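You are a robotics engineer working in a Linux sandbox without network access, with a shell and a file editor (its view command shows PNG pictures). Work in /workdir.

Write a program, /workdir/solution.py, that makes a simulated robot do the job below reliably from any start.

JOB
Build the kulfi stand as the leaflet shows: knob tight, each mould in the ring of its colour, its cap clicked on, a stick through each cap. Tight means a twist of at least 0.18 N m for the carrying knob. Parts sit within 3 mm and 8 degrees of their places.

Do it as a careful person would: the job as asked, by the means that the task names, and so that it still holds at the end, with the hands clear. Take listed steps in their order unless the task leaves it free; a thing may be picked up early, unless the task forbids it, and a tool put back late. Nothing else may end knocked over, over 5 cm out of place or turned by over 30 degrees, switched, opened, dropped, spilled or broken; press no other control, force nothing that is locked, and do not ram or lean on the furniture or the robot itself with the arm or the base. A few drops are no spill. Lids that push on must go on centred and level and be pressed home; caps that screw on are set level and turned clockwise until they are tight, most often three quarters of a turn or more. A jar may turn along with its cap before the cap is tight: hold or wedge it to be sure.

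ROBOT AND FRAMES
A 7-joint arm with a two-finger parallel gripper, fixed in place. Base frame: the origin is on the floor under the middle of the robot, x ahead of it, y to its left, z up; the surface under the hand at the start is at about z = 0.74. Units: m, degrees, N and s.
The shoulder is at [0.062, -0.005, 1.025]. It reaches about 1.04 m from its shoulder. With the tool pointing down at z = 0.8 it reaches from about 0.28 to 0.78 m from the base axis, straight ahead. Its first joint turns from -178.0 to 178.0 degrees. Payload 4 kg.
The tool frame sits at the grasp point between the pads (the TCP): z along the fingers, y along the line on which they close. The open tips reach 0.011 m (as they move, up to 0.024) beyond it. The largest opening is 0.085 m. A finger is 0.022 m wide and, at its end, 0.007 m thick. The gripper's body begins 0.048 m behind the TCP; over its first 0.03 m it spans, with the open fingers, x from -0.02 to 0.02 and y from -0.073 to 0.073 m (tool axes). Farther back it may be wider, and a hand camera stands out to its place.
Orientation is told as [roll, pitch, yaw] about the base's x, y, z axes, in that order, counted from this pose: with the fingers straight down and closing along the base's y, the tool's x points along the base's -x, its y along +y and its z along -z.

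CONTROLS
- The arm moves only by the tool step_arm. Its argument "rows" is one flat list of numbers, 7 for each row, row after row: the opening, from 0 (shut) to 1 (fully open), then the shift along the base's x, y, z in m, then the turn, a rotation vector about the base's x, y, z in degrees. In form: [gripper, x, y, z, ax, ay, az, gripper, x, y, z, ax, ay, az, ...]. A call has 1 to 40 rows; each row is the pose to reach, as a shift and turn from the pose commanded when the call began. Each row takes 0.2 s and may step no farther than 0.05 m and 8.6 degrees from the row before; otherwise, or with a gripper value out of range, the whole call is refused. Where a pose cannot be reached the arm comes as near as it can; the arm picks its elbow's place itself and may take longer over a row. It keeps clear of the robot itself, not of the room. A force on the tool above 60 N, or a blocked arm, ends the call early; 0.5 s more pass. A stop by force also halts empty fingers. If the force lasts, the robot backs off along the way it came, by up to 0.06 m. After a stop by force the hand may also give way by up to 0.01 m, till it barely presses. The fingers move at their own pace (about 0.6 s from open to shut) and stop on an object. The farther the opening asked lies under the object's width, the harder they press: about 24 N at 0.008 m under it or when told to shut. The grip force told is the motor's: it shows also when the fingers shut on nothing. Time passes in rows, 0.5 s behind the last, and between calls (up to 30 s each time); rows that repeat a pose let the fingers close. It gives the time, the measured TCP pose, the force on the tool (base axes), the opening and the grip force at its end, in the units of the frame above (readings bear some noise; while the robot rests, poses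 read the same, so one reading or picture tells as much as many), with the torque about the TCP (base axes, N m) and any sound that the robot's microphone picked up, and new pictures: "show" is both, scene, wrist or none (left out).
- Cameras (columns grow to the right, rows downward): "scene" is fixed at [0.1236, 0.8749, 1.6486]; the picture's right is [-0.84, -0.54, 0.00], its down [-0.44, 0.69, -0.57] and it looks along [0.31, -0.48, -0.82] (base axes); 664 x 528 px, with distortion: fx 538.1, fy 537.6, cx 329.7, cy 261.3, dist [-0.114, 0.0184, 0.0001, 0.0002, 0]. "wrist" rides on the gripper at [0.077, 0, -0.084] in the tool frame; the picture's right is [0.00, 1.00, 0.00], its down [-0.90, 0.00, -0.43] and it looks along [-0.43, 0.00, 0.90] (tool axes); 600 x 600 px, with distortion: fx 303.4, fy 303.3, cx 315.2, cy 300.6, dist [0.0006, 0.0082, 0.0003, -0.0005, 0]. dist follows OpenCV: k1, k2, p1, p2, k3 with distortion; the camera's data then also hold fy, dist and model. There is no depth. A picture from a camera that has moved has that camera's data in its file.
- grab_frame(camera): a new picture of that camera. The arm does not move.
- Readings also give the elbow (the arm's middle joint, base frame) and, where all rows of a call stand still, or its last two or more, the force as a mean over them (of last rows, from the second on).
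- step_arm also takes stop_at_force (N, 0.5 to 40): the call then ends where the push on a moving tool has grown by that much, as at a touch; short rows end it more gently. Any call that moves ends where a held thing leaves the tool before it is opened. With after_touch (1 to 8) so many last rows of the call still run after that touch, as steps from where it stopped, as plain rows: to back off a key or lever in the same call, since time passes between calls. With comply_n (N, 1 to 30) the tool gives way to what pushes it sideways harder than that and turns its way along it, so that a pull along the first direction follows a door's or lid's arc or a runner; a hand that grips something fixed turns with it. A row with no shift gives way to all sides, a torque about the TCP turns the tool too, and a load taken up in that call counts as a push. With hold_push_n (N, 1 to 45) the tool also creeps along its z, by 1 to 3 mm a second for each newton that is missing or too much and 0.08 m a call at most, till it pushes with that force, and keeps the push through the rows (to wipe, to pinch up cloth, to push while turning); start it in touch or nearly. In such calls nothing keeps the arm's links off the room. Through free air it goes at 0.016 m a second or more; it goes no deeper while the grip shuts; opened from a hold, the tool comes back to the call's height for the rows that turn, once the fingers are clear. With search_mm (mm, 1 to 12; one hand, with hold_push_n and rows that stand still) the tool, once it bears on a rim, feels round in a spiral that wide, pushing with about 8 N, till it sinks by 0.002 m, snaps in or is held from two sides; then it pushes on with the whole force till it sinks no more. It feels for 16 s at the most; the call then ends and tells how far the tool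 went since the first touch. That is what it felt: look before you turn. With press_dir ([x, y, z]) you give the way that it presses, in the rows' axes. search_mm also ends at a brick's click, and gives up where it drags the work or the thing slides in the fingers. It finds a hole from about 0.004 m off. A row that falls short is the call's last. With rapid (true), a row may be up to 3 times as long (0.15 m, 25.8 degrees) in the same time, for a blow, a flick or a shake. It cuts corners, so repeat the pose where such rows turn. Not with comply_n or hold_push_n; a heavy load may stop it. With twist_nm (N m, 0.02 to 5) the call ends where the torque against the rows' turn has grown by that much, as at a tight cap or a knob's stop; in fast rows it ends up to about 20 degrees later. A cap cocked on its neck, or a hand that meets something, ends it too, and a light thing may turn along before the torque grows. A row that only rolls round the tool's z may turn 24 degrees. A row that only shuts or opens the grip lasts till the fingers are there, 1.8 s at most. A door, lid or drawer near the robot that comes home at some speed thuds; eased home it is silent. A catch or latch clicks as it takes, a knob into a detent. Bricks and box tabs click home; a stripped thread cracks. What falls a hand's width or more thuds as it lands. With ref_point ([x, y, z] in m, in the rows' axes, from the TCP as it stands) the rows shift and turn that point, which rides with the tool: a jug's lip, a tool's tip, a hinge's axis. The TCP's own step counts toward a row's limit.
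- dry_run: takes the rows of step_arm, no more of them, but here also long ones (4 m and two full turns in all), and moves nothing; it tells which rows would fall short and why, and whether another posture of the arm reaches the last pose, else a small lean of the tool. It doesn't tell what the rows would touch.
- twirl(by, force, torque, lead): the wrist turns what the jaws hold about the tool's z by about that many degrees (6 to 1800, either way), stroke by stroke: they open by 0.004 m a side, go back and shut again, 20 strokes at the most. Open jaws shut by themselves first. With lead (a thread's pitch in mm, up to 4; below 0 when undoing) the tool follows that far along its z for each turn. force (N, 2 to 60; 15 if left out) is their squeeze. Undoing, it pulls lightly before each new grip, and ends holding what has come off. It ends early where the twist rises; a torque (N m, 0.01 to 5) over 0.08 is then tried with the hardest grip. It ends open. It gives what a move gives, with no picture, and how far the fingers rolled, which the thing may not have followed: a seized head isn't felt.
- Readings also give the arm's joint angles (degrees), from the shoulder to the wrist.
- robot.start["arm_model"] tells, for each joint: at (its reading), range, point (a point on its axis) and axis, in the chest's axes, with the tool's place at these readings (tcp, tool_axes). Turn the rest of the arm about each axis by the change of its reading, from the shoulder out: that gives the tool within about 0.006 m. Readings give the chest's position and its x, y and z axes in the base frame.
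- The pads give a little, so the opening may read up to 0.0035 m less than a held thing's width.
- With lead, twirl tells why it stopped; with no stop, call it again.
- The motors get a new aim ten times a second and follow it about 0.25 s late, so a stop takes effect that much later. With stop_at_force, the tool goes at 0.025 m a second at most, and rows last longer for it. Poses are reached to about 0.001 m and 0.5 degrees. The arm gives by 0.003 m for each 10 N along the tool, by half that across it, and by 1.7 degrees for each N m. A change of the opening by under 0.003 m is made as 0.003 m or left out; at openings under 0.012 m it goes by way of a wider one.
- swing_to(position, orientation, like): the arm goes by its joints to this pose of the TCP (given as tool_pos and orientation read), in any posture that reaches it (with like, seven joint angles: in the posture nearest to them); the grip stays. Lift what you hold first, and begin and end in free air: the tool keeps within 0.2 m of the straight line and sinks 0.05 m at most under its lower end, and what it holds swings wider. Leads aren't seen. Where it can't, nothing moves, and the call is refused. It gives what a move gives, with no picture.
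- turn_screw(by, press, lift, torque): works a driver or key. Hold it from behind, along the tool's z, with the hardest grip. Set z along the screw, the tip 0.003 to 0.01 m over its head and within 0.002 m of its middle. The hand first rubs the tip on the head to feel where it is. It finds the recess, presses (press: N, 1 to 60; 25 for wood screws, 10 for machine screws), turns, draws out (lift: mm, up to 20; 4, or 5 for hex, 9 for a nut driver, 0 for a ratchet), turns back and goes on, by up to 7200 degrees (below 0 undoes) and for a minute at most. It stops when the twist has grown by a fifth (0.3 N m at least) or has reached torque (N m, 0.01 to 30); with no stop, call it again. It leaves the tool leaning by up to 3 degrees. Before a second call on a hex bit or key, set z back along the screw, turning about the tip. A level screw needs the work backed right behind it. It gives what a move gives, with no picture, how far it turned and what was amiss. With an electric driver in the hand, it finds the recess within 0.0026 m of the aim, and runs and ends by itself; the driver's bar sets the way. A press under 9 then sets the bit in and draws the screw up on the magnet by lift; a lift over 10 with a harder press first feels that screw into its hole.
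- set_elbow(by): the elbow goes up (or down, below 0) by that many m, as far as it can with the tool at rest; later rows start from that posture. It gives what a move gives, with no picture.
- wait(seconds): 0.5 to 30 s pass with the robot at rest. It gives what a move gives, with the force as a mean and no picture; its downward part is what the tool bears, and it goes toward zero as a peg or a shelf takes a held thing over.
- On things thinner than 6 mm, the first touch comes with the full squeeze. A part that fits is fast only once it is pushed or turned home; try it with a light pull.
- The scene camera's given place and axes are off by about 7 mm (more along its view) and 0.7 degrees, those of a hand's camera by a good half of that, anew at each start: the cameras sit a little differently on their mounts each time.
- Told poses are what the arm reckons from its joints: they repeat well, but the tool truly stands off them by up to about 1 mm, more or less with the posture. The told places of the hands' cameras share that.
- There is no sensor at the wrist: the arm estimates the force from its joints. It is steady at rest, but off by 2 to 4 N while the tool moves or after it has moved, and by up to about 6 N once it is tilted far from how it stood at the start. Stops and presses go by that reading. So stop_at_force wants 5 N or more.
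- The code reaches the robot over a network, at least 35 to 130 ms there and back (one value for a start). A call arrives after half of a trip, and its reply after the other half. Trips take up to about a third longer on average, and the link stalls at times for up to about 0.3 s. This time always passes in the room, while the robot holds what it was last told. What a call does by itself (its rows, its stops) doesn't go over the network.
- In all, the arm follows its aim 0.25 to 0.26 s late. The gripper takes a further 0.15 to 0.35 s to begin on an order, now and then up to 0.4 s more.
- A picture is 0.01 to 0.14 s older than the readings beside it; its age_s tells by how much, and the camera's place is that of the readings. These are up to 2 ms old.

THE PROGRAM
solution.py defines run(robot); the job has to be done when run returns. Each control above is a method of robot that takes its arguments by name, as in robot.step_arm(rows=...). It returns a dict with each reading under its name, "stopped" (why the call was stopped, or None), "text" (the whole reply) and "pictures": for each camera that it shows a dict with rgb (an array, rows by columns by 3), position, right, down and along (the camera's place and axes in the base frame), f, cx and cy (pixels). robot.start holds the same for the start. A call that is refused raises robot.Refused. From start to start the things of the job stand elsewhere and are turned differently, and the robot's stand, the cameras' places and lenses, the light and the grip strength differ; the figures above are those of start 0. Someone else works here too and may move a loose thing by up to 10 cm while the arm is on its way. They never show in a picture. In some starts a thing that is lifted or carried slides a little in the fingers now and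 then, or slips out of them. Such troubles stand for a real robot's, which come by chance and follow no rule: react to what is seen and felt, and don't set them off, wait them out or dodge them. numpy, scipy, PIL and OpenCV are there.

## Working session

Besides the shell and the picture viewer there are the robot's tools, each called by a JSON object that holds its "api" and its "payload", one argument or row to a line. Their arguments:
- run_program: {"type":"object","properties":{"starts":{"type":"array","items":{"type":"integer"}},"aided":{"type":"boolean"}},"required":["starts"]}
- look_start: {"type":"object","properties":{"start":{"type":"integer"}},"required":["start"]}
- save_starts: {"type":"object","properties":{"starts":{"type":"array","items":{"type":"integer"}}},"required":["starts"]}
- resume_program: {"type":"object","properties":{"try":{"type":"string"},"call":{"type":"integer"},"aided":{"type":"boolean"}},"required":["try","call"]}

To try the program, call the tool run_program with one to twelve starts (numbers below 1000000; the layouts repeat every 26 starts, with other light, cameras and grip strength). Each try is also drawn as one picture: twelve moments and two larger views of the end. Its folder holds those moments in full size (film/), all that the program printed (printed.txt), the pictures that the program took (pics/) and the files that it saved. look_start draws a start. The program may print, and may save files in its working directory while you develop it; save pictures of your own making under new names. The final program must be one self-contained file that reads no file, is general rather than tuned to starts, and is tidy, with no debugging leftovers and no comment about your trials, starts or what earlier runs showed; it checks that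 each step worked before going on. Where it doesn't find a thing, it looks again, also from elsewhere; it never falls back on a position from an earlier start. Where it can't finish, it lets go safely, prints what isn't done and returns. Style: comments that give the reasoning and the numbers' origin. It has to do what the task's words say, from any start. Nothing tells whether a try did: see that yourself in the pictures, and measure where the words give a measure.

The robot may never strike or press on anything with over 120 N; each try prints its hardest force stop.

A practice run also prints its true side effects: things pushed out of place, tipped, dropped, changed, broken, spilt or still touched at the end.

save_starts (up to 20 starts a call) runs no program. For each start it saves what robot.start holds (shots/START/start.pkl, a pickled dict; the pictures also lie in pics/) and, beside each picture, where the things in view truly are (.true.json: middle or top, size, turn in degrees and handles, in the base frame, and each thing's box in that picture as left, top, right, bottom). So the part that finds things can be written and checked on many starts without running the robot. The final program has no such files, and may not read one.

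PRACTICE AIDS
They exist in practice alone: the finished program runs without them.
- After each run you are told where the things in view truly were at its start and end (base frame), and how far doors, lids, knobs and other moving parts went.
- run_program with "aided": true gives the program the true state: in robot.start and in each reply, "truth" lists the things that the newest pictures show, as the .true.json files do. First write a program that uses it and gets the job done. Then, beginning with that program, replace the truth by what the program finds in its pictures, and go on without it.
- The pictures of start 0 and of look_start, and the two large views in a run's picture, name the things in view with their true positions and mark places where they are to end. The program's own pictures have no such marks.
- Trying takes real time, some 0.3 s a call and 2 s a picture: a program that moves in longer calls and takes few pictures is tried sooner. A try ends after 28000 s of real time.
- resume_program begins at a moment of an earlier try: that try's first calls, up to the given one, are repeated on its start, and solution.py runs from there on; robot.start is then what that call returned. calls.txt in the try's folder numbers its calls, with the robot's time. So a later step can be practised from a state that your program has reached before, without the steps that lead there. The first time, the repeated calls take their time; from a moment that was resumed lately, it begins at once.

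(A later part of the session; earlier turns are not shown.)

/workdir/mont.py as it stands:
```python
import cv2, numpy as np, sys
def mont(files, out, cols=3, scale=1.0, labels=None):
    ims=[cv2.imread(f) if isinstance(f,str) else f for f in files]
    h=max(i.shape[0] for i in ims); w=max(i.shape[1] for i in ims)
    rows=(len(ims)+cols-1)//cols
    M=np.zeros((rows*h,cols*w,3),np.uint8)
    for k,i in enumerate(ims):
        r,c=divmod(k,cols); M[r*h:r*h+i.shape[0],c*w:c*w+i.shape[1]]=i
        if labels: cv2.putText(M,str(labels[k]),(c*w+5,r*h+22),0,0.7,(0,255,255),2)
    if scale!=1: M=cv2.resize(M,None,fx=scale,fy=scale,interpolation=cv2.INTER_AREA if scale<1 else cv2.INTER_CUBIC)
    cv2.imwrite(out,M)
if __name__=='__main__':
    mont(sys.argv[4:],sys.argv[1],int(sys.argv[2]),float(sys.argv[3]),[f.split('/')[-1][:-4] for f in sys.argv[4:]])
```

{"api": "run_program", "payload": {
  "starts": [150,151,152,153,154,155,156,157,158,159,160,161]
}}

```text
start 150: the program ran to its end; ended at 1075 s after 473 calls; force stops 0; side effects: none; picture: runs/044_start150/film.png
truly, at the start (base frame, m): kulfi stand middle [0.362, -0.567, 0.806], turned -175.0 degrees; drip dish middle [0.556, -0.651, 0.759], turned 179.0 degrees; holder plate middle [0.568, -0.466, 0.767], turned -11.0 degrees; spacer tube middle [0.057, -0.48, 0.771], turned -180.0 degrees; red mould middle [0.01, -0.627, 0.786], turned 54.0 degrees; bamboo stick middle [0.207, -0.48, 0.812], turned 180.0 degrees; yellow mould middle [0.207, -0.665, 0.786], turned -180.0 degrees; bamboo stick middle [0.172, -0.48, 0.812], turned -180.0 degrees; green mould middle [-0.024, -0.748, 0.776], turned 92.0 degrees; bamboo stick middle [0.137, -0.48, 0.812], turned 180.0 degrees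; blue mould middle [0.137, -0.665, 0.786], turned -180.0 degrees; bamboo stick middle [0.102, -0.48, 0.812], turned -180.0 degrees; carrying knob middle [0.199, -0.435, 0.766], turned 56.0 degrees; red mould cap middle [0.227, -0.599, 0.76], turned 107.0 degrees; yellow mould cap middle [0.07, -0.725, 0.755], turned -84.0 degrees; green mould cap middle [0.137, -0.58, 0.76], turned 180.0 degrees
truly, at the end (base frame, m): kulfi stand middle [0.362, -0.567, 0.806], turned -175.0 degrees; drip dish middle [0.362, -0.566, 0.759], turned -85.0 degrees; holder plate middle [0.362, -0.567, 0.807], turned -175.0 degrees; spacer tube middle [0.362, -0.567, 0.838], turned -126.0 degrees; red mould middle [0.395, -0.528, 0.79], turned 28.0 degrees; bamboo stick middle [0.401, -0.599, 0.821], turned 135.0 degrees; yellow mould middle [0.324, -0.534, 0.79], turned -160.0 degrees; bamboo stick middle [0.328, -0.605, 0.82], turned 54.0 degrees; green mould middle [0.329, -0.605, 0.79], turned -154.0 degrees; bamboo stick middle [0.324, -0.533, 0.82], turned -135.0 degrees; blue mould middle [0.401, -0.6, 0.79], turned -179.0 degrees; bamboo stick middle [0.395, -0.528, 0.82], turned 69.0 degrees; carrying knob middle [0.362, -0.567, 0.876], turned 71.0 degrees; red mould cap middle [0.395, -0.528, 0.827], turned 42.0 degrees; yellow mould cap middle [0.324, -0.534, 0.827], turned -133.0 degrees; green mould cap middle [0.329, -0.605, 0.827], turned 143.0 degrees
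The knob is tightened to 0.42 N m.
Setback with the yellow cap: the yellow cap is not in the fingers.
The kulfi stand is built.

start 151: the program ran to its end; ended at 1195 s after 538 calls; force stops 0; side effects: none; picture: runs/044_start151/film.png
truly, at the start (base frame, m): kulfi stand middle [0.354, -0.565, 0.806], turned 174.0 degrees; drip dish middle [0.556, -0.649, 0.759], turned -179.0 degrees; holder plate middle [0.66, -0.447, 0.766], turned 108.0 degrees; spacer tube middle [0.191, -0.53, 0.771], turned -44.0 degrees; red mould middle [0.067, -0.665, 0.786], turned 180.0 degrees; bamboo stick middle [0.207, -0.48, 0.812], turned 180.0 degrees; yellow mould middle [0.059, -0.503, 0.786], turned -20.0 degrees; bamboo stick middle [0.172, -0.48, 0.812], turned -180.0 degrees; green mould middle [0.043, -0.732, 0.776], turned -90.0 degrees; bamboo stick middle [0.137, -0.48, 0.812], turned 180.0 degrees; blue mould middle [0.137, -0.665, 0.786], turned 180.0 degrees; bamboo stick middle [0.102, -0.48, 0.812], turned -180.0 degrees; carrying knob middle [0.166, -0.338, 0.756], turned 27.0 degrees; red mould cap middle [0.207, -0.58, 0.76], turned 180.0 degrees; yellow mould cap middle [-0.018, -0.591, 0.76], turned 102.0 degrees; green mould cap middle [0.137, -0.58, 0.76], turned 180.0 degrees
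truly, at the end (base frame, m): kulfi stand middle [0.354, -0.565, 0.806], turned 174.0 degrees; drip dish middle [0.354, -0.566, 0.759], turned 175.0 degrees; holder plate middle [0.354, -0.566, 0.807], turned 175.0 degrees; spacer tube middle [0.354, -0.565, 0.838], turned 21.0 degrees; red mould middle [0.394, -0.533, 0.79], turned 144.0 degrees; bamboo stick middle [0.323, -0.527, 0.82], turned -165.0 degrees; yellow mould middle [0.322, -0.527, 0.79], turned 73.0 degrees; bamboo stick middle [0.394, -0.533, 0.82], turned 45.0 degrees; green mould middle [0.316, -0.599, 0.79], turned 12.0 degrees; bamboo stick middle [0.316, -0.599, 0.82], turned 45.0 degrees; blue mould middle [0.388, -0.605, 0.79], turned 179.0 degrees; bamboo stick middle [0.387, -0.605, 0.82], turned 149.0 degrees; carrying knob middle [0.354, -0.565, 0.876], turned 26.0 degrees; red mould cap middle [0.394, -0.533, 0.827], turned 144.0 degrees; yellow mould cap middle [0.322, -0.527, 0.827], turned 136.0 degrees; green mould cap middle [0.316, -0.599, 0.827], turned 143.0 degrees
The knob is tightened to 0.39 N m.
The kulfi stand is built.

start 152: the program ran to its end; ended at 1104 s after 475 calls; force stops 0; side effects: none; picture: runs/044_start152/film.png
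truly, at the start (base frame, m): kulfi stand middle [0.73, 0.157, 0.806], turned -88.0 degrees; drip dish middle [0.755, 0.355, 0.759], turned -90.0 degrees; holder plate middle [0.545, 0.418, 0.767], turned 119.0 degrees; spacer tube middle [0.63, -0.155, 0.771], turned -58.0 degrees; red mould middle [0.737, -0.144, 0.786], turned 89.0 degrees; bamboo stick middle [0.58, 0.007, 0.812], turned -90.0 degrees; yellow mould middle [0.765, 0.007, 0.786], turned -90.0 degrees; bamboo stick middle [0.58, -0.028, 0.812], turned -90.0 degrees; green mould middle [0.819, -0.211, 0.776], turned -97.0 degrees; bamboo stick middle [0.58, -0.063, 0.812], turned -90.0 degrees; blue mould middle [0.765, -0.063, 0.786], turned -90.0 degrees; bamboo stick middle [0.58, -0.098, 0.812], turned -90.0 degrees; carrying knob middle [0.528, -0.219, 0.766], turned -164.0 degrees; red mould cap middle [0.68, 0.007, 0.76], turned -90.0 degrees; yellow mould cap middle [0.713, -0.248, 0.759], turned 179.0 degrees; green mould cap middle [0.68, -0.063, 0.76], turned -90.0 degrees
truly, at the end (base frame, m): kulfi stand middle [0.73, 0.156, 0.806], turned -89.0 degrees; drip dish middle [0.729, 0.157, 0.759], turned 1.0 degrees; holder plate middle [0.73, 0.156, 0.807], turned -88.0 degrees; spacer tube middle [0.73, 0.156, 0.838], turned -22.0 degrees; red mould middle [0.692, 0.191, 0.79], turned 76.0 degrees; bamboo stick middle [0.765, 0.193, 0.82], turned 27.0 degrees; yellow mould middle [0.695, 0.119, 0.79], turned -58.0 degrees; bamboo stick middle [0.767, 0.121, 0.821], turned -169.0 degrees; bamboo stick middle [0.692, 0.192, 0.821], turned 116.0 degrees; blue mould middle [0.765, 0.193, 0.79], turned -1.0 degrees; bamboo stick middle [0.694, 0.119, 0.821], turned -39.0 degrees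; carrying knob middle [0.73, 0.156, 0.876], turned -52.0 degrees; red mould cap middle [0.692, 0.191, 0.827], turned -101.0 degrees; yellow mould cap middle [0.695, 0.119, 0.827], turned -82.0 degrees; green mould cap middle [0.767, 0.121, 0.827], turned -110.0 degrees; blue mould cap middle [0.765, 0.193, 0.827], turned 132.0 degrees
The knob is tightened to 0.30 N m.
Setback with the stick for the red cap: the arm stopped short (stopped in row 4: the held thing left the tool; the commanded pose is now the measured one).
The kulfi stand is built.

start 153: the program ran to its end; ended at 1224 s after 557 calls; force stops 0; side effects: none; picture: runs/044_start153/film.png
truly, at the start (base frame, m): kulfi stand middle [0.667, 0.211, 0.806], turned -91.0 degrees; drip dish middle [0.705, 0.405, 0.759], turned -90.0 degrees; holder plate middle [0.491, 0.455, 0.767], turned -50.0 degrees; spacer tube middle [0.504, -0.051, 0.771], turned 84.0 degrees; red mould middle [0.677, -0.123, 0.786], turned 132.0 degrees; bamboo stick middle [0.53, 0.057, 0.812], turned -90.0 degrees; yellow mould middle [0.741, 0.089, 0.786], turned -169.0 degrees; bamboo stick middle [0.53, 0.022, 0.812], turned -90.0 degrees; green mould middle [0.792, -0.181, 0.758], turned 123.0 degrees; bamboo stick middle [0.53, -0.013, 0.812], turned -90.0 degrees; blue mould middle [0.715, -0.013, 0.786], turned -90.0 degrees; bamboo stick middle [0.53, -0.048, 0.812], turned -90.0 degrees; carrying knob middle [0.412, -0.002, 0.756], turned -83.0 degrees; red mould cap middle [0.604, 0.062, 0.76], turned 107.0 degrees; yellow mould cap middle [0.782, -0.056, 0.75], turned 125.0 degrees; green mould cap middle [0.63, -0.013, 0.76], turned -90.0 degrees
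truly, at the end (base frame, m): kulfi stand middle [0.667, 0.211, 0.806], turned -92.0 degrees; drip dish middle [0.667, 0.211, 0.759], turned -93.0 degrees; holder plate middle [0.667, 0.211, 0.807], turned -92.0 degrees; spacer tube middle [0.667, 0.211, 0.838], turned 84.0 degrees; red mould middle [0.632, 0.248, 0.79], turned 116.0 degrees; bamboo stick middle [0.704, 0.245, 0.82], turned 24.0 degrees; yellow mould middle [0.629, 0.177, 0.79], turned -143.0 degrees; bamboo stick middle [0.629, 0.177, 0.82], turned -66.0 degrees; green mould middle [0.702, 0.173, 0.79], turned -85.0 degrees; bamboo stick middle [0.702, 0.173, 0.82], turned -56.0 degrees; blue mould middle [0.704, 0.245, 0.79], turned -61.0 degrees; bamboo stick middle [0.632, 0.247, 0.82], turned -102.0 degrees; carrying knob middle [0.667, 0.211, 0.876], turned 115.0 degrees; red mould cap middle [0.632, 0.248, 0.827], turned 98.0 degrees; yellow mould cap middle [0.629, 0.177, 0.827], turned 158.0 degrees; green mould cap middle [0.702, 0.173, 0.827], turned -102.0 degrees
The knob is tightened to 0.45 N m.
The kulfi stand is built.

start 154: the program ran to its end; ended at 1089 s after 493 calls; force stops 0; side effects: none; picture: runs/044_start154/film.png
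truly, at the start (base frame, m): kulfi stand middle [0.36, -0.635, 0.806], turned 180.0 degrees; drip dish middle [0.554, -0.694, 0.759], turned -178.0 degrees; holder plate middle [0.623, -0.503, 0.767], turned -161.0 degrees; spacer tube middle [0.09, -0.578, 0.771], turned -143.0 degrees; red mould middle [0.067, -0.715, 0.786], turned -180.0 degrees; bamboo stick middle [0.207, -0.53, 0.812], turned 180.0 degrees; yellow mould middle [0.207, -0.715, 0.786], turned -180.0 degrees; bamboo stick middle [0.172, -0.53, 0.812], turned -180.0 degrees; green mould middle [-0.02, -0.635, 0.786], turned -131.0 degrees; bamboo stick middle [0.137, -0.53, 0.812], turned 180.0 degrees; blue mould middle [0.137, -0.715, 0.786], turned -180.0 degrees; bamboo stick middle [0.102, -0.53, 0.812], turned -180.0 degrees; carrying knob middle [-0.013, -0.496, 0.766], turned -175.0 degrees; red mould cap middle [0.231, -0.613, 0.76], turned -120.0 degrees; yellow mould cap middle [-0.022, -0.79, 0.75], turned 44.0 degrees; green mould cap middle [0.149, -0.642, 0.76], turned -121.0 degrees
truly, at the end (base frame, m): kulfi stand middle [0.36, -0.635, 0.806], turned 180.0 degrees; drip dish middle [0.36, -0.635, 0.759], turned 180.0 degrees; holder plate middle [0.36, -0.635, 0.807], turned 179.0 degrees; spacer tube middle [0.36, -0.635, 0.838], turned 141.0 degrees; red mould middle [0.397, -0.599, 0.79], turned -88.0 degrees; bamboo stick middle [0.324, -0.599, 0.821], turned -170.0 degrees; yellow mould middle [0.324, -0.599, 0.79], turned -166.0 degrees; bamboo stick middle [0.397, -0.599, 0.82], turned 83.0 degrees; green mould middle [0.324, -0.671, 0.79], turned -173.0 degrees; bamboo stick middle [0.396, -0.671, 0.821], turned 141.0 degrees; blue mould middle [0.396, -0.671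, 0.79], turned 174.0 degrees; bamboo stick middle [0.323, -0.671, 0.82], turned -145.0 degrees; carrying knob middle [0.36, -0.635, 0.876], turned -146.0 degrees; red mould cap middle [0.397, -0.599, 0.827], turned -171.0 degrees; yellow mould cap middle [0.324, -0.599, 0.827], turned 78.0 degrees; green mould cap middle [0.324, -0.671, 0.827], turned -157.0 degrees
The knob is tightened to 0.26 N m.
Setback with the red mould: the arm stopped short (stopped in row 4: the held thing left the tool; the commanded pose is now the measured one).
Setback with the red mould: the arm stopped short (stopped in row 4: the held thing left the tool; the commanded pose is now the measured one).
The kulfi stand is built.

start 155: the program ran to its end; ended at 1264 s after 612 calls; force stops 0; side effects: none; picture: runs/044_start155/film.png
truly, at the start (base frame, m): kulfi stand middle [0.694, 0.113, 0.806], turned -87.0 degrees; drip dish middle [0.743, 0.306, 0.759], turned -90.0 degrees; holder plate middle [0.529, 0.455, 0.765], turned -153.0 degrees; spacer tube middle [0.613, -0.166, 0.771], turned -102.0 degrees; red mould middle [0.765, -0.183, 0.786], turned -90.0 degrees; bamboo stick middle [0.58, -0.043, 0.812], turned -90.0 degrees; yellow mould middle [0.678, -0.225, 0.786], turned -157.0 degrees; bamboo stick middle [0.58, -0.078, 0.812], turned -90.0 degrees; green mould middle [0.69, -0.329, 0.758], turned 177.0 degrees; bamboo stick middle [0.58, -0.113, 0.812], turned -90.0 degrees; blue mould middle [0.765, -0.113, 0.786], turned -90.0 degrees; bamboo stick middle [0.58, -0.148, 0.812], turned -90.0 degrees; carrying knob middle [0.453, -0.043, 0.756], turned 146.0 degrees; red mould cap middle [0.68, -0.043, 0.76], turned -90.0 degrees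; yellow mould cap middle [0.829, -0.248, 0.755], turned -85.0 degrees; green mould cap middle [0.68, -0.113, 0.76], turned -90.0 degrees
truly, at the end (base frame, m): kulfi stand middle [0.695, 0.113, 0.806], turned -88.0 degrees; drip dish middle [0.695, 0.113, 0.759], turned 93.0 degrees; holder plate middle [0.695, 0.113, 0.807], turned -87.0 degrees; spacer tube middle [0.694, 0.113, 0.838], turned 3.0 degrees; red mould middle [0.657, 0.147, 0.79], turned -92.0 degrees; bamboo stick middle [0.729, 0.151, 0.821], turned 29.0 degrees; yellow mould middle [0.661, 0.075, 0.79], turned -108.0 degrees; bamboo stick middle [0.661, 0.075, 0.82], turned -8.0 degrees; green mould middle [0.733, 0.079, 0.79], turned -7.0 degrees; bamboo stick middle [0.733, 0.079, 0.82], turned -37.0 degrees; blue mould middle [0.729, 0.151, 0.79], turned -3.0 degrees; bamboo stick middle [0.657, 0.147, 0.82], turned -127.0 degrees; carrying knob middle [0.695, 0.113, 0.876], turned 7.0 degrees; red mould cap middle [0.657, 0.147, 0.827], turned -97.0 degrees; yellow mould cap middle [0.661, 0.075, 0.827], turned -109.0 degrees; green mould cap middle [0.733, 0.079, 0.827], turned -87.0 degrees
The knob is tightened to 0.26 N m.
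Setback with the stick for the blue cap: the stick for the blue cap has slid in the fingers.
The kulfi stand is built.

start 156: the program ran to its end; ended at 1014 s after 425 calls; force stops 0; side effects: none; picture: runs/044_start156/film.png
truly, at the start (base frame, m): kulfi stand middle [0.628, 0.313, 0.806], turned -90.0 degrees; drip dish middle [0.705, 0.505, 0.759], turned -90.0 degrees; holder plate middle [0.493, 0.656, 0.765], turned -154.0 degrees; spacer tube middle [0.57, 0.181, 0.771], turned -17.0 degrees; red mould middle [0.715, 0.017, 0.786], turned -90.0 degrees; bamboo stick middle [0.53, 0.157, 0.812], turned -90.0 degrees; yellow mould middle [0.501, 0.008, 0.786], turned -6.0 degrees; bamboo stick middle [0.53, 0.122, 0.812], turned -90.0 degrees; green mould middle [0.814, 0.052, 0.776], turned -56.0 degrees; bamboo stick middle [0.53, 0.087, 0.812], turned -90.0 degrees; blue mould middle [0.715, 0.087, 0.786], turned -90.0 degrees; bamboo stick middle [0.53, 0.052, 0.812], turned -90.0 degrees; carrying knob middle [0.483, 0.138, 0.766], turned -63.0 degrees; red mould cap middle [0.641, 0.161, 0.76], turned -94.0 degrees; yellow mould cap middle [0.802, -0.099, 0.75], turned -114.0 degrees; green mould cap middle [0.63, 0.087, 0.76], turned -90.0 degrees
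truly, at the end (base frame, m): kulfi stand middle [0.628, 0.312, 0.806], turned -90.0 degrees; drip dish middle [0.628, 0.311, 0.759], turned 0.0 degrees; holder plate middle [0.628, 0.311, 0.807], turned -90.0 degrees; spacer tube middle [0.628, 0.311, 0.838], turned 21.0 degrees; bamboo stick middle [0.592, 0.276, 0.82], turned -95.0 degrees; bamboo stick middle [0.664, 0.276, 0.82], turned 140.0 degrees; green mould middle [0.664, 0.276, 0.79], turned 59.0 degrees; bamboo stick middle [0.664, 0.348, 0.82], turned -141.0 degrees; bamboo stick middle [0.591, 0.347, 0.82], turned -145.0 degrees; carrying knob middle [0.628, 0.312, 0.876], turned -54.0 degrees; red mould cap middle [0.591, 0.348, 0.827], turned -121.0 degrees; yellow mould cap middle [0.591, 0.276, 0.827], turned -76.0 degrees; green mould cap middle [0.664, 0.276, 0.827], turned -132.0 degrees; blue mould cap middle [0.665, 0.347, 0.827], turned -50.0 degrees; mould board middle [0.615, 0.052, 0.759], turned -90.0 degrees; plate board middle [0.619, 0.54, 0.749], turned -90.0 degrees
The knob is tightened to 0.32 N m.
The kulfi stand is built.

start 157: the program ran to its end; ended at 58 s after 32 calls; force stops 0; side effects: none; picture: runs/044_start157/film.png
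truly, at the start (base frame, m): kulfi stand middle [0.646, 0.208, 0.806], turned -89.0 degrees; drip dish middle [0.704, 0.415, 0.759], turned -91.0 degrees; holder plate middle [0.518, 0.573, 0.764], turned 87.0 degrees; spacer tube middle [0.544, -0.104, 0.771], turned -9.0 degrees; red mould middle [0.715, -0.083, 0.786], turned -90.0 degrees; bamboo stick middle [0.53, 0.057, 0.812], turned -90.0 degrees; yellow mould middle [0.666, 0.053, 0.786], turned 119.0 degrees; bamboo stick middle [0.53, 0.022, 0.812], turned -90.0 degrees; green mould middle [0.666, -0.155, 0.786], turned -180.0 degrees; bamboo stick middle [0.53, -0.013, 0.812], turned -90.0 degrees; blue mould middle [0.715, -0.013, 0.786], turned -90.0 degrees; bamboo stick middle [0.53, -0.048, 0.812], turned -90.0 degrees; carrying knob middle [0.495, -0.165, 0.766], turned 64.0 degrees; red mould cap middle [0.598, 0.051, 0.76], turned -179.0 degrees; yellow mould cap middle [0.794, -0.114, 0.75], turned -10.0 degrees; green mould cap middle [0.63, -0.013, 0.76], turned -90.0 degrees
truly, at the end (base frame, m): kulfi stand middle [0.646, 0.208, 0.806], turned -89.0 degrees; drip dish middle [0.704, 0.415, 0.759], turned -91.0 degrees; holder plate middle [0.518, 0.573, 0.764], turned 87.0 degrees; spacer tube middle [0.544, -0.104, 0.771], turned -9.0 degrees; red mould middle [0.715, -0.083, 0.786], turned -90.0 degrees; bamboo stick middle [0.53, 0.057, 0.812], turned -90.0 degrees; yellow mould middle [0.666, 0.053, 0.786], turned 119.0 degrees; bamboo stick middle [0.53, 0.022, 0.812], turned -90.0 degrees; green mould middle [0.666, -0.155, 0.786], turned -180.0 degrees; bamboo stick middle [0.53, -0.013, 0.812], turned -90.0 degrees; blue mould middle [0.715, -0.013, 0.786], turned -90.0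 degrees; bamboo stick middle [0.53, -0.048, 0.812], turned -90.0 degrees; carrying knob middle [0.495, -0.165, 0.766], turned 64.0 degrees; red mould cap middle [0.598, 0.051, 0.76], turned -179.0 degrees; yellow mould cap middle [0.794, -0.114, 0.75], turned -10.0 degrees; green mould cap middle [0.63, -0.013, 0.76], turned -90.0 degrees
Stopped: Setback('the robot refused a move (it found no way there; nothing moved)').
Not done: drip dish, holder plate, spacer tube, knob, blue mould, green mould, yellow mould, red mould, blue cap, green cap, yellow cap, red cap, stick for the blue cap, stick for the green cap, stick for the yellow cap, stick for the red cap.

start 158: the program ran to its end; ended at 1145 s after 497 calls; force stops 0; side effects: none; picture: runs/044_start158/film.png
truly, at the start (base frame, m): kulfi stand middle [0.657, 0.247, 0.806], turned -87.0 degrees; drip dish middle [0.702, 0.465, 0.759], turned -89.0 degrees; holder plate middle [0.534, 0.533, 0.767], turned -89.0 degrees; spacer tube middle [0.495, -0.058, 0.771], turned -145.0 degrees; red mould middle [0.715, -0.033, 0.786], turned -90.0 degrees; bamboo stick middle [0.53, 0.107, 0.812], turned -90.0 degrees; yellow mould middle [0.715, 0.107, 0.786], turned -90.0 degrees; bamboo stick middle [0.53, 0.072, 0.812], turned -90.0 degrees; green mould middle [0.673, -0.115, 0.786], turned 40.0 degrees; bamboo stick middle [0.53, 0.037, 0.812], turned -90.0 degrees; blue mould middle [0.715, 0.037, 0.786], turned -90.0 degrees; bamboo stick middle [0.53, 0.002, 0.812], turned -90.0 degrees; carrying knob middle [0.485, 0.016, 0.766], turned -143.0 degrees; red mould cap middle [0.607, 0.103, 0.76], turned 172.0 degrees; yellow mould cap middle [0.805, -0.119, 0.75], turned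 -146.0 degrees; green mould cap middle [0.63, 0.037, 0.76], turned -90.0 degrees
truly, at the end (base frame, m): kulfi stand middle [0.657, 0.247, 0.806], turned -87.0 degrees; drip dish middle [0.657, 0.248, 0.759], turned 4.0 degrees; holder plate middle [0.657, 0.248, 0.807], turned -86.0 degrees; spacer tube middle [0.657, 0.247, 0.838], turned -135.0 degrees; red mould middle [0.618, 0.281, 0.79], turned -116.0 degrees; bamboo stick middle [0.69, 0.285, 0.82], turned -135.0 degrees; yellow mould middle [0.625, 0.209, 0.79], turned -70.0 degrees; bamboo stick middle [0.617, 0.281, 0.82], turned 145.0 degrees; green mould middle [0.695, 0.214, 0.79], turned 29.0 degrees; bamboo stick middle [0.625, 0.21, 0.82], turned -66.0 degrees; blue mould middle [0.69, 0.286, 0.79], turned -100.0 degrees; bamboo stick middle [0.696, 0.215, 0.82], turned -50.0 degrees; carrying knob middle [0.657, 0.247, 0.876], turned -132.0 degrees; red mould cap middle [0.618, 0.281, 0.827], turned 141.0 degrees; yellow mould cap middle [0.625, 0.209, 0.827], turned -96.0 degrees; green mould cap middle [0.695, 0.214, 0.827], turned -106.0 degrees
The knob is tightened to 0.48 N m.
The kulfi stand is built.

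start 159: the program ran to its end; ended at 1165 s after 505 calls; force stops 0; side effects: none; picture: runs/044_start159/film.png
truly, at the start (base frame, m): kulfi stand middle [0.306, -0.593, 0.806], turned -5.0 degrees; drip dish middle [0.505, -0.655, 0.759], turned -180.0 degrees; holder plate middle [0.639, -0.438, 0.766], turned -117.0 degrees; spacer tube middle [0.114, -0.518, 0.771], turned 37.0 degrees; red mould middle [0.017, -0.665, 0.786], turned -180.0 degrees; bamboo stick middle [0.157, -0.48, 0.812], turned 180.0 degrees; yellow mould middle [0.157, -0.665, 0.786], turned 180.0 degrees; bamboo stick middle [0.122, -0.48, 0.812], turned -180.0 degrees; green mould middle [-0.038, -0.737, 0.776], turned 159.0 degrees; bamboo stick middle [0.087, -0.48, 0.812], turned 180.0 degrees; blue mould middle [0.087, -0.696, 0.786], turned 9.0 degrees; bamboo stick middle [0.052, -0.48, 0.812], turned -180.0 degrees; carrying knob middle [0.064, -0.436, 0.766], turned 154.0 degrees; red mould cap middle [0.157, -0.58, 0.76], turned 180.0 degrees; yellow mould cap middle [-0.053, -0.58, 0.76], turned 180.0 degrees; green mould cap middle [0.087, -0.58, 0.76], turned 180.0 degrees
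truly, at the end (base frame, m): kulfi stand middle [0.306, -0.593, 0.806], turned -5.0 degrees; drip dish middle [0.306, -0.593, 0.759], turned -95.0 degrees; holder plate middle [0.306, -0.594, 0.807], turned 175.0 degrees; spacer tube middle [0.305, -0.593, 0.838], turned 101.0 degrees; red mould middle [0.345, -0.561, 0.79], turned 145.0 degrees; bamboo stick middle [0.273, -0.554, 0.82], turned 143.0 degrees; yellow mould middle [0.273, -0.554, 0.79], turned -157.0 degrees; bamboo stick middle [0.344, -0.561, 0.82], turned 158.0 degrees; green mould middle [0.267, -0.626, 0.79], turned -84.0 degrees; bamboo stick middle [0.339, -0.632, 0.82], turned 140.0 degrees; blue mould middle [0.339, -0.633, 0.79], turned 35.0 degrees; bamboo stick middle [0.267, -0.626, 0.82], turned 165.0 degrees; carrying knob middle [0.306, -0.593, 0.876], turned 159.0 degrees; red mould cap middle [0.345, -0.561, 0.827], turned 149.0 degrees; yellow mould cap middle [0.273, -0.554, 0.827], turned -112.0 degrees; green mould cap middle [0.267, -0.626, 0.827], turned 165.0 degrees
Setback with the knob: something has been moved.
The knob is tightened to 0.39 N m.
Setback with the stick for the red cap: the stick for the red cap is not in the fingers.
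Setback with the stick for the yellow cap: the stick for the yellow cap has slid in the fingers.
The kulfi stand is built.

start 160: the program ran to its end; ended at 995 s after 416 calls; force stops 0; side effects: none; picture: runs/044_start160/film.png
truly, at the start (base frame, m): kulfi stand middle [0.659, 0.215, 0.806], turned -90.0 degrees; drip dish middle [0.705, 0.405, 0.759], turned -90.0 degrees; holder plate middle [0.511, 0.481, 0.767], turned 101.0 degrees; spacer tube middle [0.518, 0.093, 0.771], turned -109.0 degrees; red mould middle [0.715, -0.083, 0.786], turned -90.0 degrees; bamboo stick middle [0.53, 0.057, 0.812], turned -90.0 degrees; yellow mould middle [0.567, 0.064, 0.786], turned 93.0 degrees; bamboo stick middle [0.53, 0.022, 0.812], turned -90.0 degrees; green mould middle [0.791, -0.063, 0.776], turned -37.0 degrees; bamboo stick middle [0.53, -0.013, 0.812], turned -90.0 degrees; blue mould middle [0.512, -0.104, 0.786], turned -177.0 degrees; bamboo stick middle [0.53, -0.048, 0.812], turned -90.0 degrees; carrying knob middle [0.571, -0.175, 0.766], turned 105.0 degrees; red mould cap middle [0.636, 0.075, 0.76], turned 114.0 degrees; yellow mould cap middle [0.654, -0.184, 0.76], turned 173.0 degrees; green mould cap middle [0.63, -0.013, 0.76], turned -90.0 degrees
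truly, at the end (base frame, m): kulfi stand middle [0.659, 0.215, 0.806], turned -90.0 degrees; drip dish middle [0.659, 0.215, 0.759], turned -90.0 degrees; holder plate middle [0.659, 0.215, 0.807], turned -89.0 degrees; spacer tube middle [0.66, 0.215, 0.838], turned -158.0 degrees; red mould middle [0.623, 0.251, 0.79], turned -120.0 degrees; bamboo stick middle [0.622, 0.179, 0.821], turned -64.0 degrees; yellow mould middle [0.623, 0.178, 0.79], turned 108.0 degrees; bamboo stick middle [0.623, 0.25, 0.82], turned 155.0 degrees; green mould middle [0.696, 0.179, 0.79], turned -76.0 degrees; bamboo stick middle [0.695, 0.252, 0.82], turned 26.0 degrees; blue mould middle [0.695, 0.251, 0.79], turned -175.0 degrees; bamboo stick middle [0.696, 0.18, 0.82], turned -99.0 degrees; carrying knob middle [0.659, 0.215, 0.876], turned 127.0 degrees; red mould cap middle [0.623, 0.251, 0.827], turned 74.0 degrees; yellow mould cap middle [0.623, 0.178, 0.827], turned -121.0 degrees; green mould cap middle [0.696, 0.179, 0.827], turned -100.0 degrees
The knob is tightened to 0.40 N m.
The kulfi stand is built.

start 161: the program ran to its end; ended at 2226 s after 838 calls; force stops 0; side effects: none; picture: runs/044_start161/film.png
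truly, at the start (base frame, m): kulfi stand middle [0.491, -0.477, 0.806], turned -135.0 degrees; drip dish middle [0.682, -0.374, 0.759], turned -135.0 degrees; holder plate middle [0.626, -0.169, 0.767], turned -137.0 degrees; spacer tube middle [0.287, -0.58, 0.771], turned 16.0 degrees; red mould middle [0.341, -0.741, 0.786], turned -135.0 degrees; bamboo stick middle [0.309, -0.511, 0.812], turned -135.0 degrees; yellow mould middle [0.366, -0.462, 0.758], turned 170.0 degrees; bamboo stick middle [0.284, -0.536, 0.812], turned -135.0 degrees; green mould middle [0.397, -0.775, 0.776], turned -13.0 degrees; bamboo stick middle [0.259, -0.561, 0.812], turned -135.0 degrees; blue mould middle [0.41, -0.651, 0.786], turned -83.0 degrees; bamboo stick middle [0.235, -0.586, 0.812], turned -135.0 degrees; carrying knob middle [0.06, -0.728, 0.756], turned 162.0 degrees; red mould cap middle [0.38, -0.582, 0.76], turned -135.0 degrees; yellow mould cap middle [0.196, -0.761, 0.758], turned -151.0 degrees; green mould cap middle [0.283, -0.668, 0.76], turned 140.0 degrees
truly, at the end (base frame, m): kulfi stand middle [0.491, -0.477, 0.806], turned -135.0 degrees; drip dish middle [0.491, -0.477, 0.759], turned -135.0 degrees; holder plate middle [0.491, -0.477, 0.807], turned -135.0 degrees; spacer tube middle [0.491, -0.477, 0.838], turned 175.0 degrees; red mould middle [0.492, -0.426, 0.79], turned -129.0 degrees; bamboo stick middle [0.491, -0.426, 0.82], turned -101.0 degrees; yellow mould middle [0.441, -0.476, 0.79], turned 96.0 degrees; green mould middle [0.491, -0.529, 0.79], turned 71.0 degrees; bamboo stick middle [0.44, -0.476, 0.82], turned -81.0 degrees; blue mould middle [0.542, -0.478, 0.79], turned -48.0 degrees; bamboo stick middle [0.49, -0.528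, 0.82], turned -66.0 degrees; carrying knob middle [0.491, -0.477, 0.876], turned 88.0 degrees; red mould cap middle [0.492, -0.426, 0.827], turned -127.0 degrees; yellow mould cap middle [0.441, -0.476, 0.827], turned -31.0 degrees; green mould cap middle [0.491, -0.529, 0.827], turned 169.0 degrees; blue mould cap middle [0.542, -0.478, 0.827], turned 144.0 degrees
Setback with the spacer tube: the arm stopped short (stopped in row 5: the held thing left the tool; the commanded pose is now the measured one).
Setback with the spacer tube: the fingers met something on the way to the spacer tube.
Setback with the spacer tube: the fingers met something on the way to the spacer tube.
Setback with the spacer tube: something has been moved.
Setback with the spacer tube: something has been moved.
Setback with the spacer tube: there was no way to grip the spacer tube.
Setback with the spacer tube: there was no way to grip the spacer tube.
Setback with the spacer tube: there was no way to grip the spacer tube.
Setback with the spacer tube: something has been moved.
Setback with the spacer tube: something has been moved.
Setback with the yellow mould: the yellow mould has slid in the fingers.
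Setback with the yellow mould: the yellow mould has slid in the fingers.
The knob is tightened to 0.48 N m.
The kulfi stand is built.
```

```bash
cd /workdir && ls runs/044_start157 runs/044_start157/pics | head -50; cut -c1-260 runs/044_start157/calls.txt | tail -36
```

```text
runs/044_start157:
calls.txt
film
film.png
pics
printed.txt
solution.py

runs/044_start157/pics:
000_scene.json
000_scene.png
000_wrist.json
000_wrist.png
006_wrist.json
006_wrist.png
008_wrist.json
008_wrist.png
011_wrist.json
011_wrist.png
014_wrist.json
014_wrist.png
016_wrist.json
016_wrist.png
019_wrist.json
019_wrist.png
021_wrist.json
021_wrist.png
024_wrist.json
024_wrist.png
026_wrist.json
026_wrist.png
029_wrist.json
029_wrist.png
031_wrist.json
031_wrist.png
1 7.4 s swing_to
2 16.1 s step_arm
3 17.4 s step_arm
4 18.2 s step_arm
5 20.8 s step_arm
6 21.5 s step_arm
7 24.1 s step_arm
8 24.9 s step_arm
9 27.4 s step_arm
10 28.2 s step_arm
11 30.8 s step_arm
12 31.5 s step_arm
13 34.1 s step_arm
14 34.9 s step_arm
15 37.5 s step_arm
16 38.2 s step_arm
17 40.8 s step_arm
18 41.5 s step_arm
19 44.1 s step_arm
20 45.0 s step_arm
21 47.5 s step_arm
22 48.3 s step_arm
23 52.2 s step_arm
24 53.0 s step_arm
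25 54.5 s step_arm
26 55.5 s step_arm
27 56.5 s step_arm
28 57.6 s step_arm
```

View /workdir/runs/044_start157/film.png

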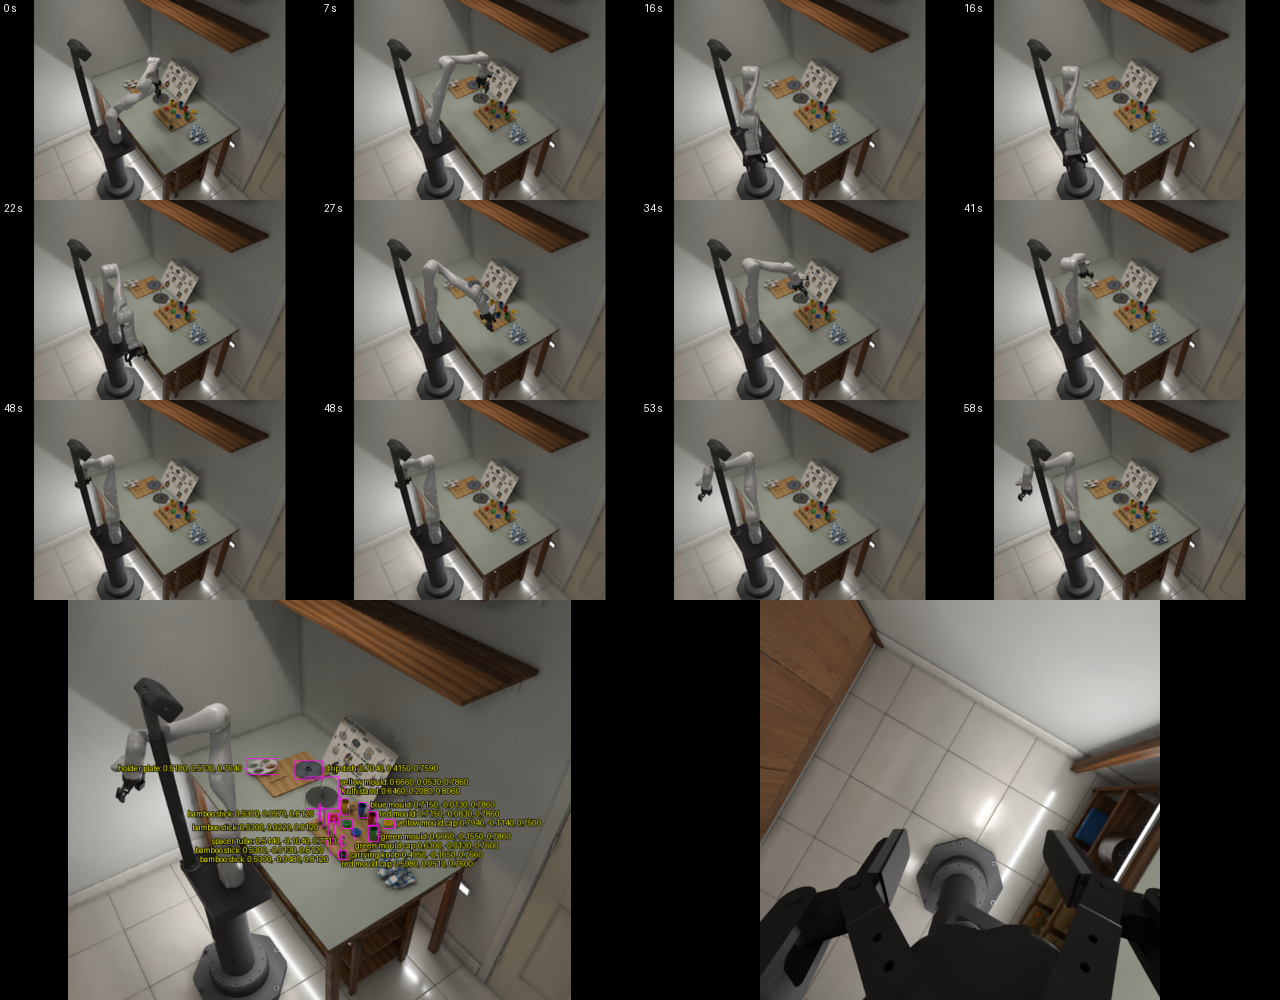

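```bash
cd /workdir && cat src/60_ground.py; sed -n 1,118p src/46_maps.py
```

```text
# ---------------------------------------------------------------- the table and what else is on it

CELL = 5 * MM


def seen_as(views, points, mask_of, parts=()):
    """For each point, how many views show it within the mask, and how many show it at all."""
    hits, counts = np.zeros(len(points)), np.zeros(len(points))
    for view in views:
        free = blanked(open_sight(view), view, parts)
        cell = cells(view.rgb, view.project(points))
        hits += free[cell] * mask_of(view)[cell]
        counts += free[cell]
    return hits, counts


def wooden(view):
    return paint_gaps(view, "wood") < 0


@cached
def bare(view):
    """Where the table shows. It is some 4 % greener than the leaflet, the steel and the floor."""
    red, green, blue = np.moveaxis(cv2.GaussianBlur(balanced(view), (0, 0), 2.5), 2, 0)
    mask = (np.abs(green - 0.7 * red - 0.3 * blue) < 0.025 * green) & (np.abs(red - blue) < 0.07 * green)
    return cv2.morphologyEx(np.uint8(mask), cv2.MORPH_OPEN, np.ones((7, 7), np.uint8)) > 0


def patches(mask, least):
    """The cells, as (column, row), of each patch in the mask that is larger than least square metres."""
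    labels, count = ndimage.label(ndimage.binary_opening(mask, np.ones((5, 5))))
    found = [np.argwhere(labels.T == label + 1).astype(np.int32) for label in range(count)]
    return [patch for patch in found if len(patch) * CELL ** 2 > least]


def board_cells(views, grid, parts=()):
    """The cells of a level grid that lie on a board: a rectangle of wood within the table's outline."""
    def mostly(mask_of, share):
        hits, counts = seen_as(views, grid.reshape(-1, 3), mask_of, parts)
        return (hits > share * counts).reshape(grid.shape[:2])

    table, boards = patches(mostly(bare, 0.3), 0.05), np.zeros(grid.shape[:2], np.uint8)
    for patch in patches(ndimage.binary_closing(mostly(wooden, 0.45), iterations=2), 0.005) if table else ():
        if cv2.pointPolygonTest(cv2.convexHull(np.vstack(table)), patch.mean(0), True) * CELL > 0.03:
            cv2.fillConvexPoly(boards, np.round(cv2.boxPoints(cv2.minAreaRect(patch))).astype(np.int32), 1)
    return boards > 0


def work_area(views, kin):
    """The rectangle round the two boards, its x pointing away from the robot; None if no board shows."""
    grid = Region(pose([*kin.shoulder[:2], TABLE_Z]), (1.05, 1.05)).grid(CELL, BOARD_Z)
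    boards = grid[board_cells(views, grid) & (norm(grid[..., :2] - kin.shoulder[:2]) > 0.28)]
    if not len(boards):
        return None
    middle, sides, angle = cv2.minAreaRect(boards[:, :2].astype(np.float32))
    away = kin.azimuth(middle) + wrap(angle + 90 * (sides[0] > sides[1]) - kin.azimuth(middle), 180)
    return Region(pose([*middle, TABLE_Z], turn(Z, away)), np.sort(sides) / 2)


class Ground:
    """Heights of all that is not a part of the job: bare table, boards, and clutter such as leaflet and cloth."""

    STEEPEST = 1.45  # the leaflet leans back at 53 degrees

    def __init__(self, views, region, parts):
        self.region = region
        grid = region.grid(CELL, TABLE_Z)
        size = grid.shape[:2]
        table, shown = (count.reshape(size) for count in seen_as(views, grid.reshape(-1, 3), bare, parts))
        boards = board_cells(views, region.grid(CELL, BOARD_Z), parts)
        self.bare = (table > 0.15 * shown) & ~boards
        self.floor = np.where(ndimage.binary_erosion(boards, iterations=3), BOARD_Z, TABLE_Z)  # where that is certain

        # Clutter rises from its near edge, up to the lowest line of sight that passes over it on to the table.
        clutter = ndimage.binary_opening((shown > 0) & ~self.bare & ~boards & ~self.under(parts), np.ones((5, 5)))
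        clutter = ndimage.binary_closing(clutter, np.ones((7, 7))) & (np.cumsum(self.bare, axis=0) > 10)
        self.leaflet = ndimage.binary_erosion(ndimage.binary_opening(clutter, np.ones((21, 21))), iterations=3)
        row = np.indices(size)[0]
        rise = (self.STEEPEST * CELL * (row - 0.5 - np.maximum.accumulate(row * ~clutter)))[clutter]
        for height in np.arange(0.30, 0.015, -0.01):
            passed, _ = seen_as(views, grid[clutter] + height * Z, bare)
            rise = np.where((passed > 0) | (height == 0.30), np.minimum(rise, height), rise)
        grid[boards, 2] = BOARD_Z
        grid[clutter, 2] += rise
        self.grid, self.boards, self.clutter = grid, grid[boards], grid[clutter]

    def cell(self, point):
        index = np.round((apply(inverse(self.region.frame), point)[..., :2] + self.region.half) / CELL).astype(int)
        return tuple(np.moveaxis(np.clip(index, 0, np.array(self.bare.shape) - 1), -1, 0))

    def under(self, parts):
        covered = np.zeros_like(self.bare)
        for part in parts:
            covered[self.cell(apply(part.pose, part.shape.surface))] = True
        return covered
# ---------------------------------------------------------------- maps made from a picture

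# Hue (degrees), saturation and value of each paint, once the table's grey has been scaled to 1.
PAINTS = {"red": ((-15, 18), (0.3, 2), (0.1, 9)), "green": ((95, 150), (0.24, 2), (0.08, 9)),
          "blue": ((205, 245), (0.3, 2), (0.1, 9)), "yellow": ((30, 62), (0.25, 2), (0.15, 9)),
          "wood": ((22, 50), (0.24, 0.72), (0.3, 9)), "slate": ((195, 232), (0.11, 0.3), (0.25, 1.1)),
          "black": ((-60, 300), (0, 0.4), (0, 0.5)), "grey": ((-60, 300), (0, 0.2), (0.5, 9))}

EDGE_WAYS = 8  # directions that edges are sorted into


def cached(make):
    """Keeps a map that is made from a view with that view."""
    def lookup(view, *arguments):
        key = (make.__name__, *arguments)
        if key not in view.maps:
            view.maps[key] = make(view, *arguments)
        return view.maps[key]
    return lookup


@functools.lru_cache(6)  # quickly made and large, so it is kept for the views of one fit only
def smooth(view):
    return cv2.GaussianBlur(view.rgb.astype(np.float32), (0, 0), 0.6)


@cached
def open_sight(view):
    """1 where the picture is not covered by the hand."""
    free = np.zeros(view.rgb.shape[:2], np.uint8)
    free[1:-1, 1:-1] = 1
    if view.mount is not None:
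        free[500:] = 0  # the palm
        hand = hand_at(view.width)
        for corners in hand.corners[:hand.fingers]:
            local = apply(inverse(view.mount.true), corners)
            pixels = local[:, :2] / np.maximum(local[:, 2:], 5 * MM) * view.focal + view.centre
            cv2.fillConvexPoly(free, cv2.convexHull(pixels.astype(np.int32)), 0)
    return cv2.erode(blanked(free, view, view.masked), np.ones((11, 11), np.uint8))


def blanked(mask, view, parts):
    mask = mask.copy()
    for part, solid in ((part, solid) for part in parts for solid in part.shape.solids):
        outline = view.project(apply(part.pose, solid.surface))
        outline = outline[np.isfinite(outline).all(1)]
        if len(outline):
            cv2.fillConvexPoly(mask, cv2.convexHull(outline.astype(np.int32)), 0)
    return mask


def in_sight(view, points, blockers=()):
    """Which points the view shows, past the hand and past the given parts."""
    seen = sample(open_sight(view), view.project(points)) > 0
    eye, middle = view.eye, points.mean(0)
    spread = norm(points - middle).max()
    for other in [*blockers, *view.hidden_by]:
        share = np.clip((other.middle - eye) @ (middle - eye) / norm(middle - eye) ** 2, 0, 1)
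        if seen.any() and norm(eye + share * (middle - eye) - other.middle) < spread + other.shape.bound:
            back = inverse(other.pose)
            seen &= other.shape.crossing(apply(back, eye), apply(back, points), 0.5 * MM) > 0.985
    return seen


def table_grey(views):
    """The table's colour: it is the greenest of the large grey things. Most things are grey, which tells the cast."""
    pixels = np.vstack([cv2.blur(view.rgb.astype(float), (7, 7))[::4, ::4].reshape(-1, 3) for view in views])
    pixels = pixels[pixels[:, 1] > 0.55 * np.percentile(pixels[:, 1], 75)]
    plain = pixels / np.median(pixels / pixels[:, 1:2], axis=0)
    greys = pixels[np.ptp(plain, axis=1) < 0.2 * plain.max(1)]
    tints = greys / greys[:, 1:2]
    table = np.argsort(tints @ [0.7, 0, 0.3])[:len(greys) * 3 // 10]
    return np.median(greys[table, 1]) * np.median(tints[table], axis=0)


def balanced(view):
    """The picture, scaled so that the table is 1 in each colour."""
    return smooth(view) / np.float32(table_grey([view]) if view.mount is None else view.mount.grey)


@cached
def edge_ways(view):
    """For each pixel on an edge, the direction across it in steps of 180 / EDGE_WAYS degrees; elsewhere NaN."""
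    soft = cv2.GaussianBlur(smooth(view), (0, 0), 0.6)
    dx, dy = cv2.Sobel(soft, cv2.CV_32F, 1, 0), cv2.Sobel(soft, cv2.CV_32F, 0, 1)
    edges = cv2.Canny(dx.astype(np.int16), dy.astype(np.int16), 20, 36, L2gradient=True) > 0
    double = np.arctan2(2 * (dx * dy).sum(2), (dx * dx - dy * dy).sum(2))
    return np.where(edges, double * EDGE_WAYS / (2 * np.pi), np.nan).astype(np.float16)


@cached
def edge_gaps(view):
    """For each direction, the distance to the nearest edge of that direction, in quarter pixels."""
    ways = edge_ways(view).astype(np.float32)
    return np.array([np.minimum(4 * gaps(np.abs(wrap(ways - way, EDGE_WAYS)) < 0.9), 255)
                     for way in range(EDGE_WAYS)], np.uint8)


def gaps(mask):
    return np.minimum(cv2.distanceTransform(np.uint8(~mask), cv2.DIST_L2, 5), 120)


def painted(view, paint):
    if paint == "edge":
        return np.isfinite(edge_ways(view))
    hsv = cv2.cvtColor(balanced(view) * np.float32([0.98, 1.05, 1.03]), cv2.COLOR_RGB2HSV)  # the table's tint put back
    hsv[..., 0] = (hsv[..., 0] + 60) % 360 - 60
    mask = cv2.inRange(hsv, *np.array(PAINTS[paint], float).T) > 0
    if paint == "yellow":  # wood is duller and redder; glare dulls the yellow, but leaves its hue
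        mask &= hsv[..., 1] + 0.04 * (hsv[..., 0] - 34) > 0.78
    return cv2.medianBlur(np.uint8(mask), 3) > 0


@cached
def paint_gaps(view, paint):
    """Pixels to the nearest of that paint; within it, less than zero by the way to its border."""
    mask = painted(view, paint)
    return np.int8(np.round(gaps(mask) - gaps(~mask)))
```

View /workdir/runs/044_start157/pics/000_scene.png

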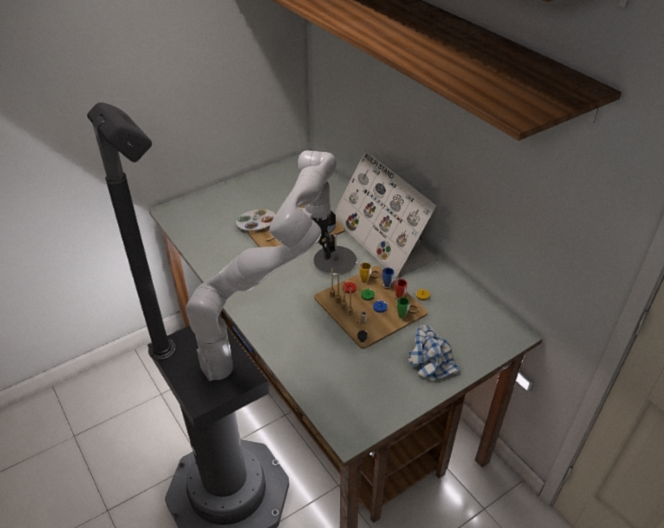

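```bash
cd /workdir && cat dev.py | head -60; cat t74.py | head -50; ls shots | tr '\n' ' '
```

```text
import glob,pickle,time,sys
for _f in sorted(glob.glob('/workdir/src/*.py')): exec(compile(open(_f).read(),_f,'exec'))
from mont import mont
np.set_printoptions(precision=3,suppress=True,linewidth=200)
def load(run):
    d=pickle.load(open(f'/workdir/runs/{run}/data.pkl','rb')); m=Mount(); V=[]
    for s in d['shots']:
        v=View(s,m,s['width']); m.note(s['tool'],v.told); v.tag=s['tag']; v.s=s; V.append(v)
    return d,m,V
RUNS=['007_start18','007_start19']+['008_start%d'%i for i in (0,3,4,5,8,11,14,16,20,22,23,25)]
STAT=[]
NAMES={'kulfi stand':'stand','carrying knob':'knob','bamboo stick':'stick 1'}
def myname(n): return NAMES.get(n,n.replace('mould cap','cap'))
def log(*a):
    if a[0]=='find': STAT.append(a[1:])
    else: print(*a)
from rv import *
R=Run('043_start91'); S=R.scene(1457); p=S.by['stick for the red cap']; P=Planner(S,R.K); mv,f=P.next_move(p); print(mv.cost,mv.tool,mv.goal,R.K.joints(mv.goal@mv.tool).round(),sep='\n')
S=R.scene(97); v=R.view(97); m=R.meta(97)
P=Planner(S,R.K); held=S.by[m['held'][0]].at(m['held'][1]); room=Room(S); w=v.width; t=v.tool
print(inverse(held.pose))
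for c,g in sorted(P.rests(held.at(t@held.pose)),key=cost_of)[:12]+[(0,mv.goal)]:
    T=g@inverse(held.pose); print(round(c,1),g[:3,3],P.strain(T,REST_RISE,3),[room.of_hand(shifted(T,2*MM*Z),x) for x in (5.4*MM,13.4*MM)])
0 1 10 11 12 13 14 15 16 17 18 19 2 20 21 22 23 24 25 3 4 5 6 7 8 9 
```

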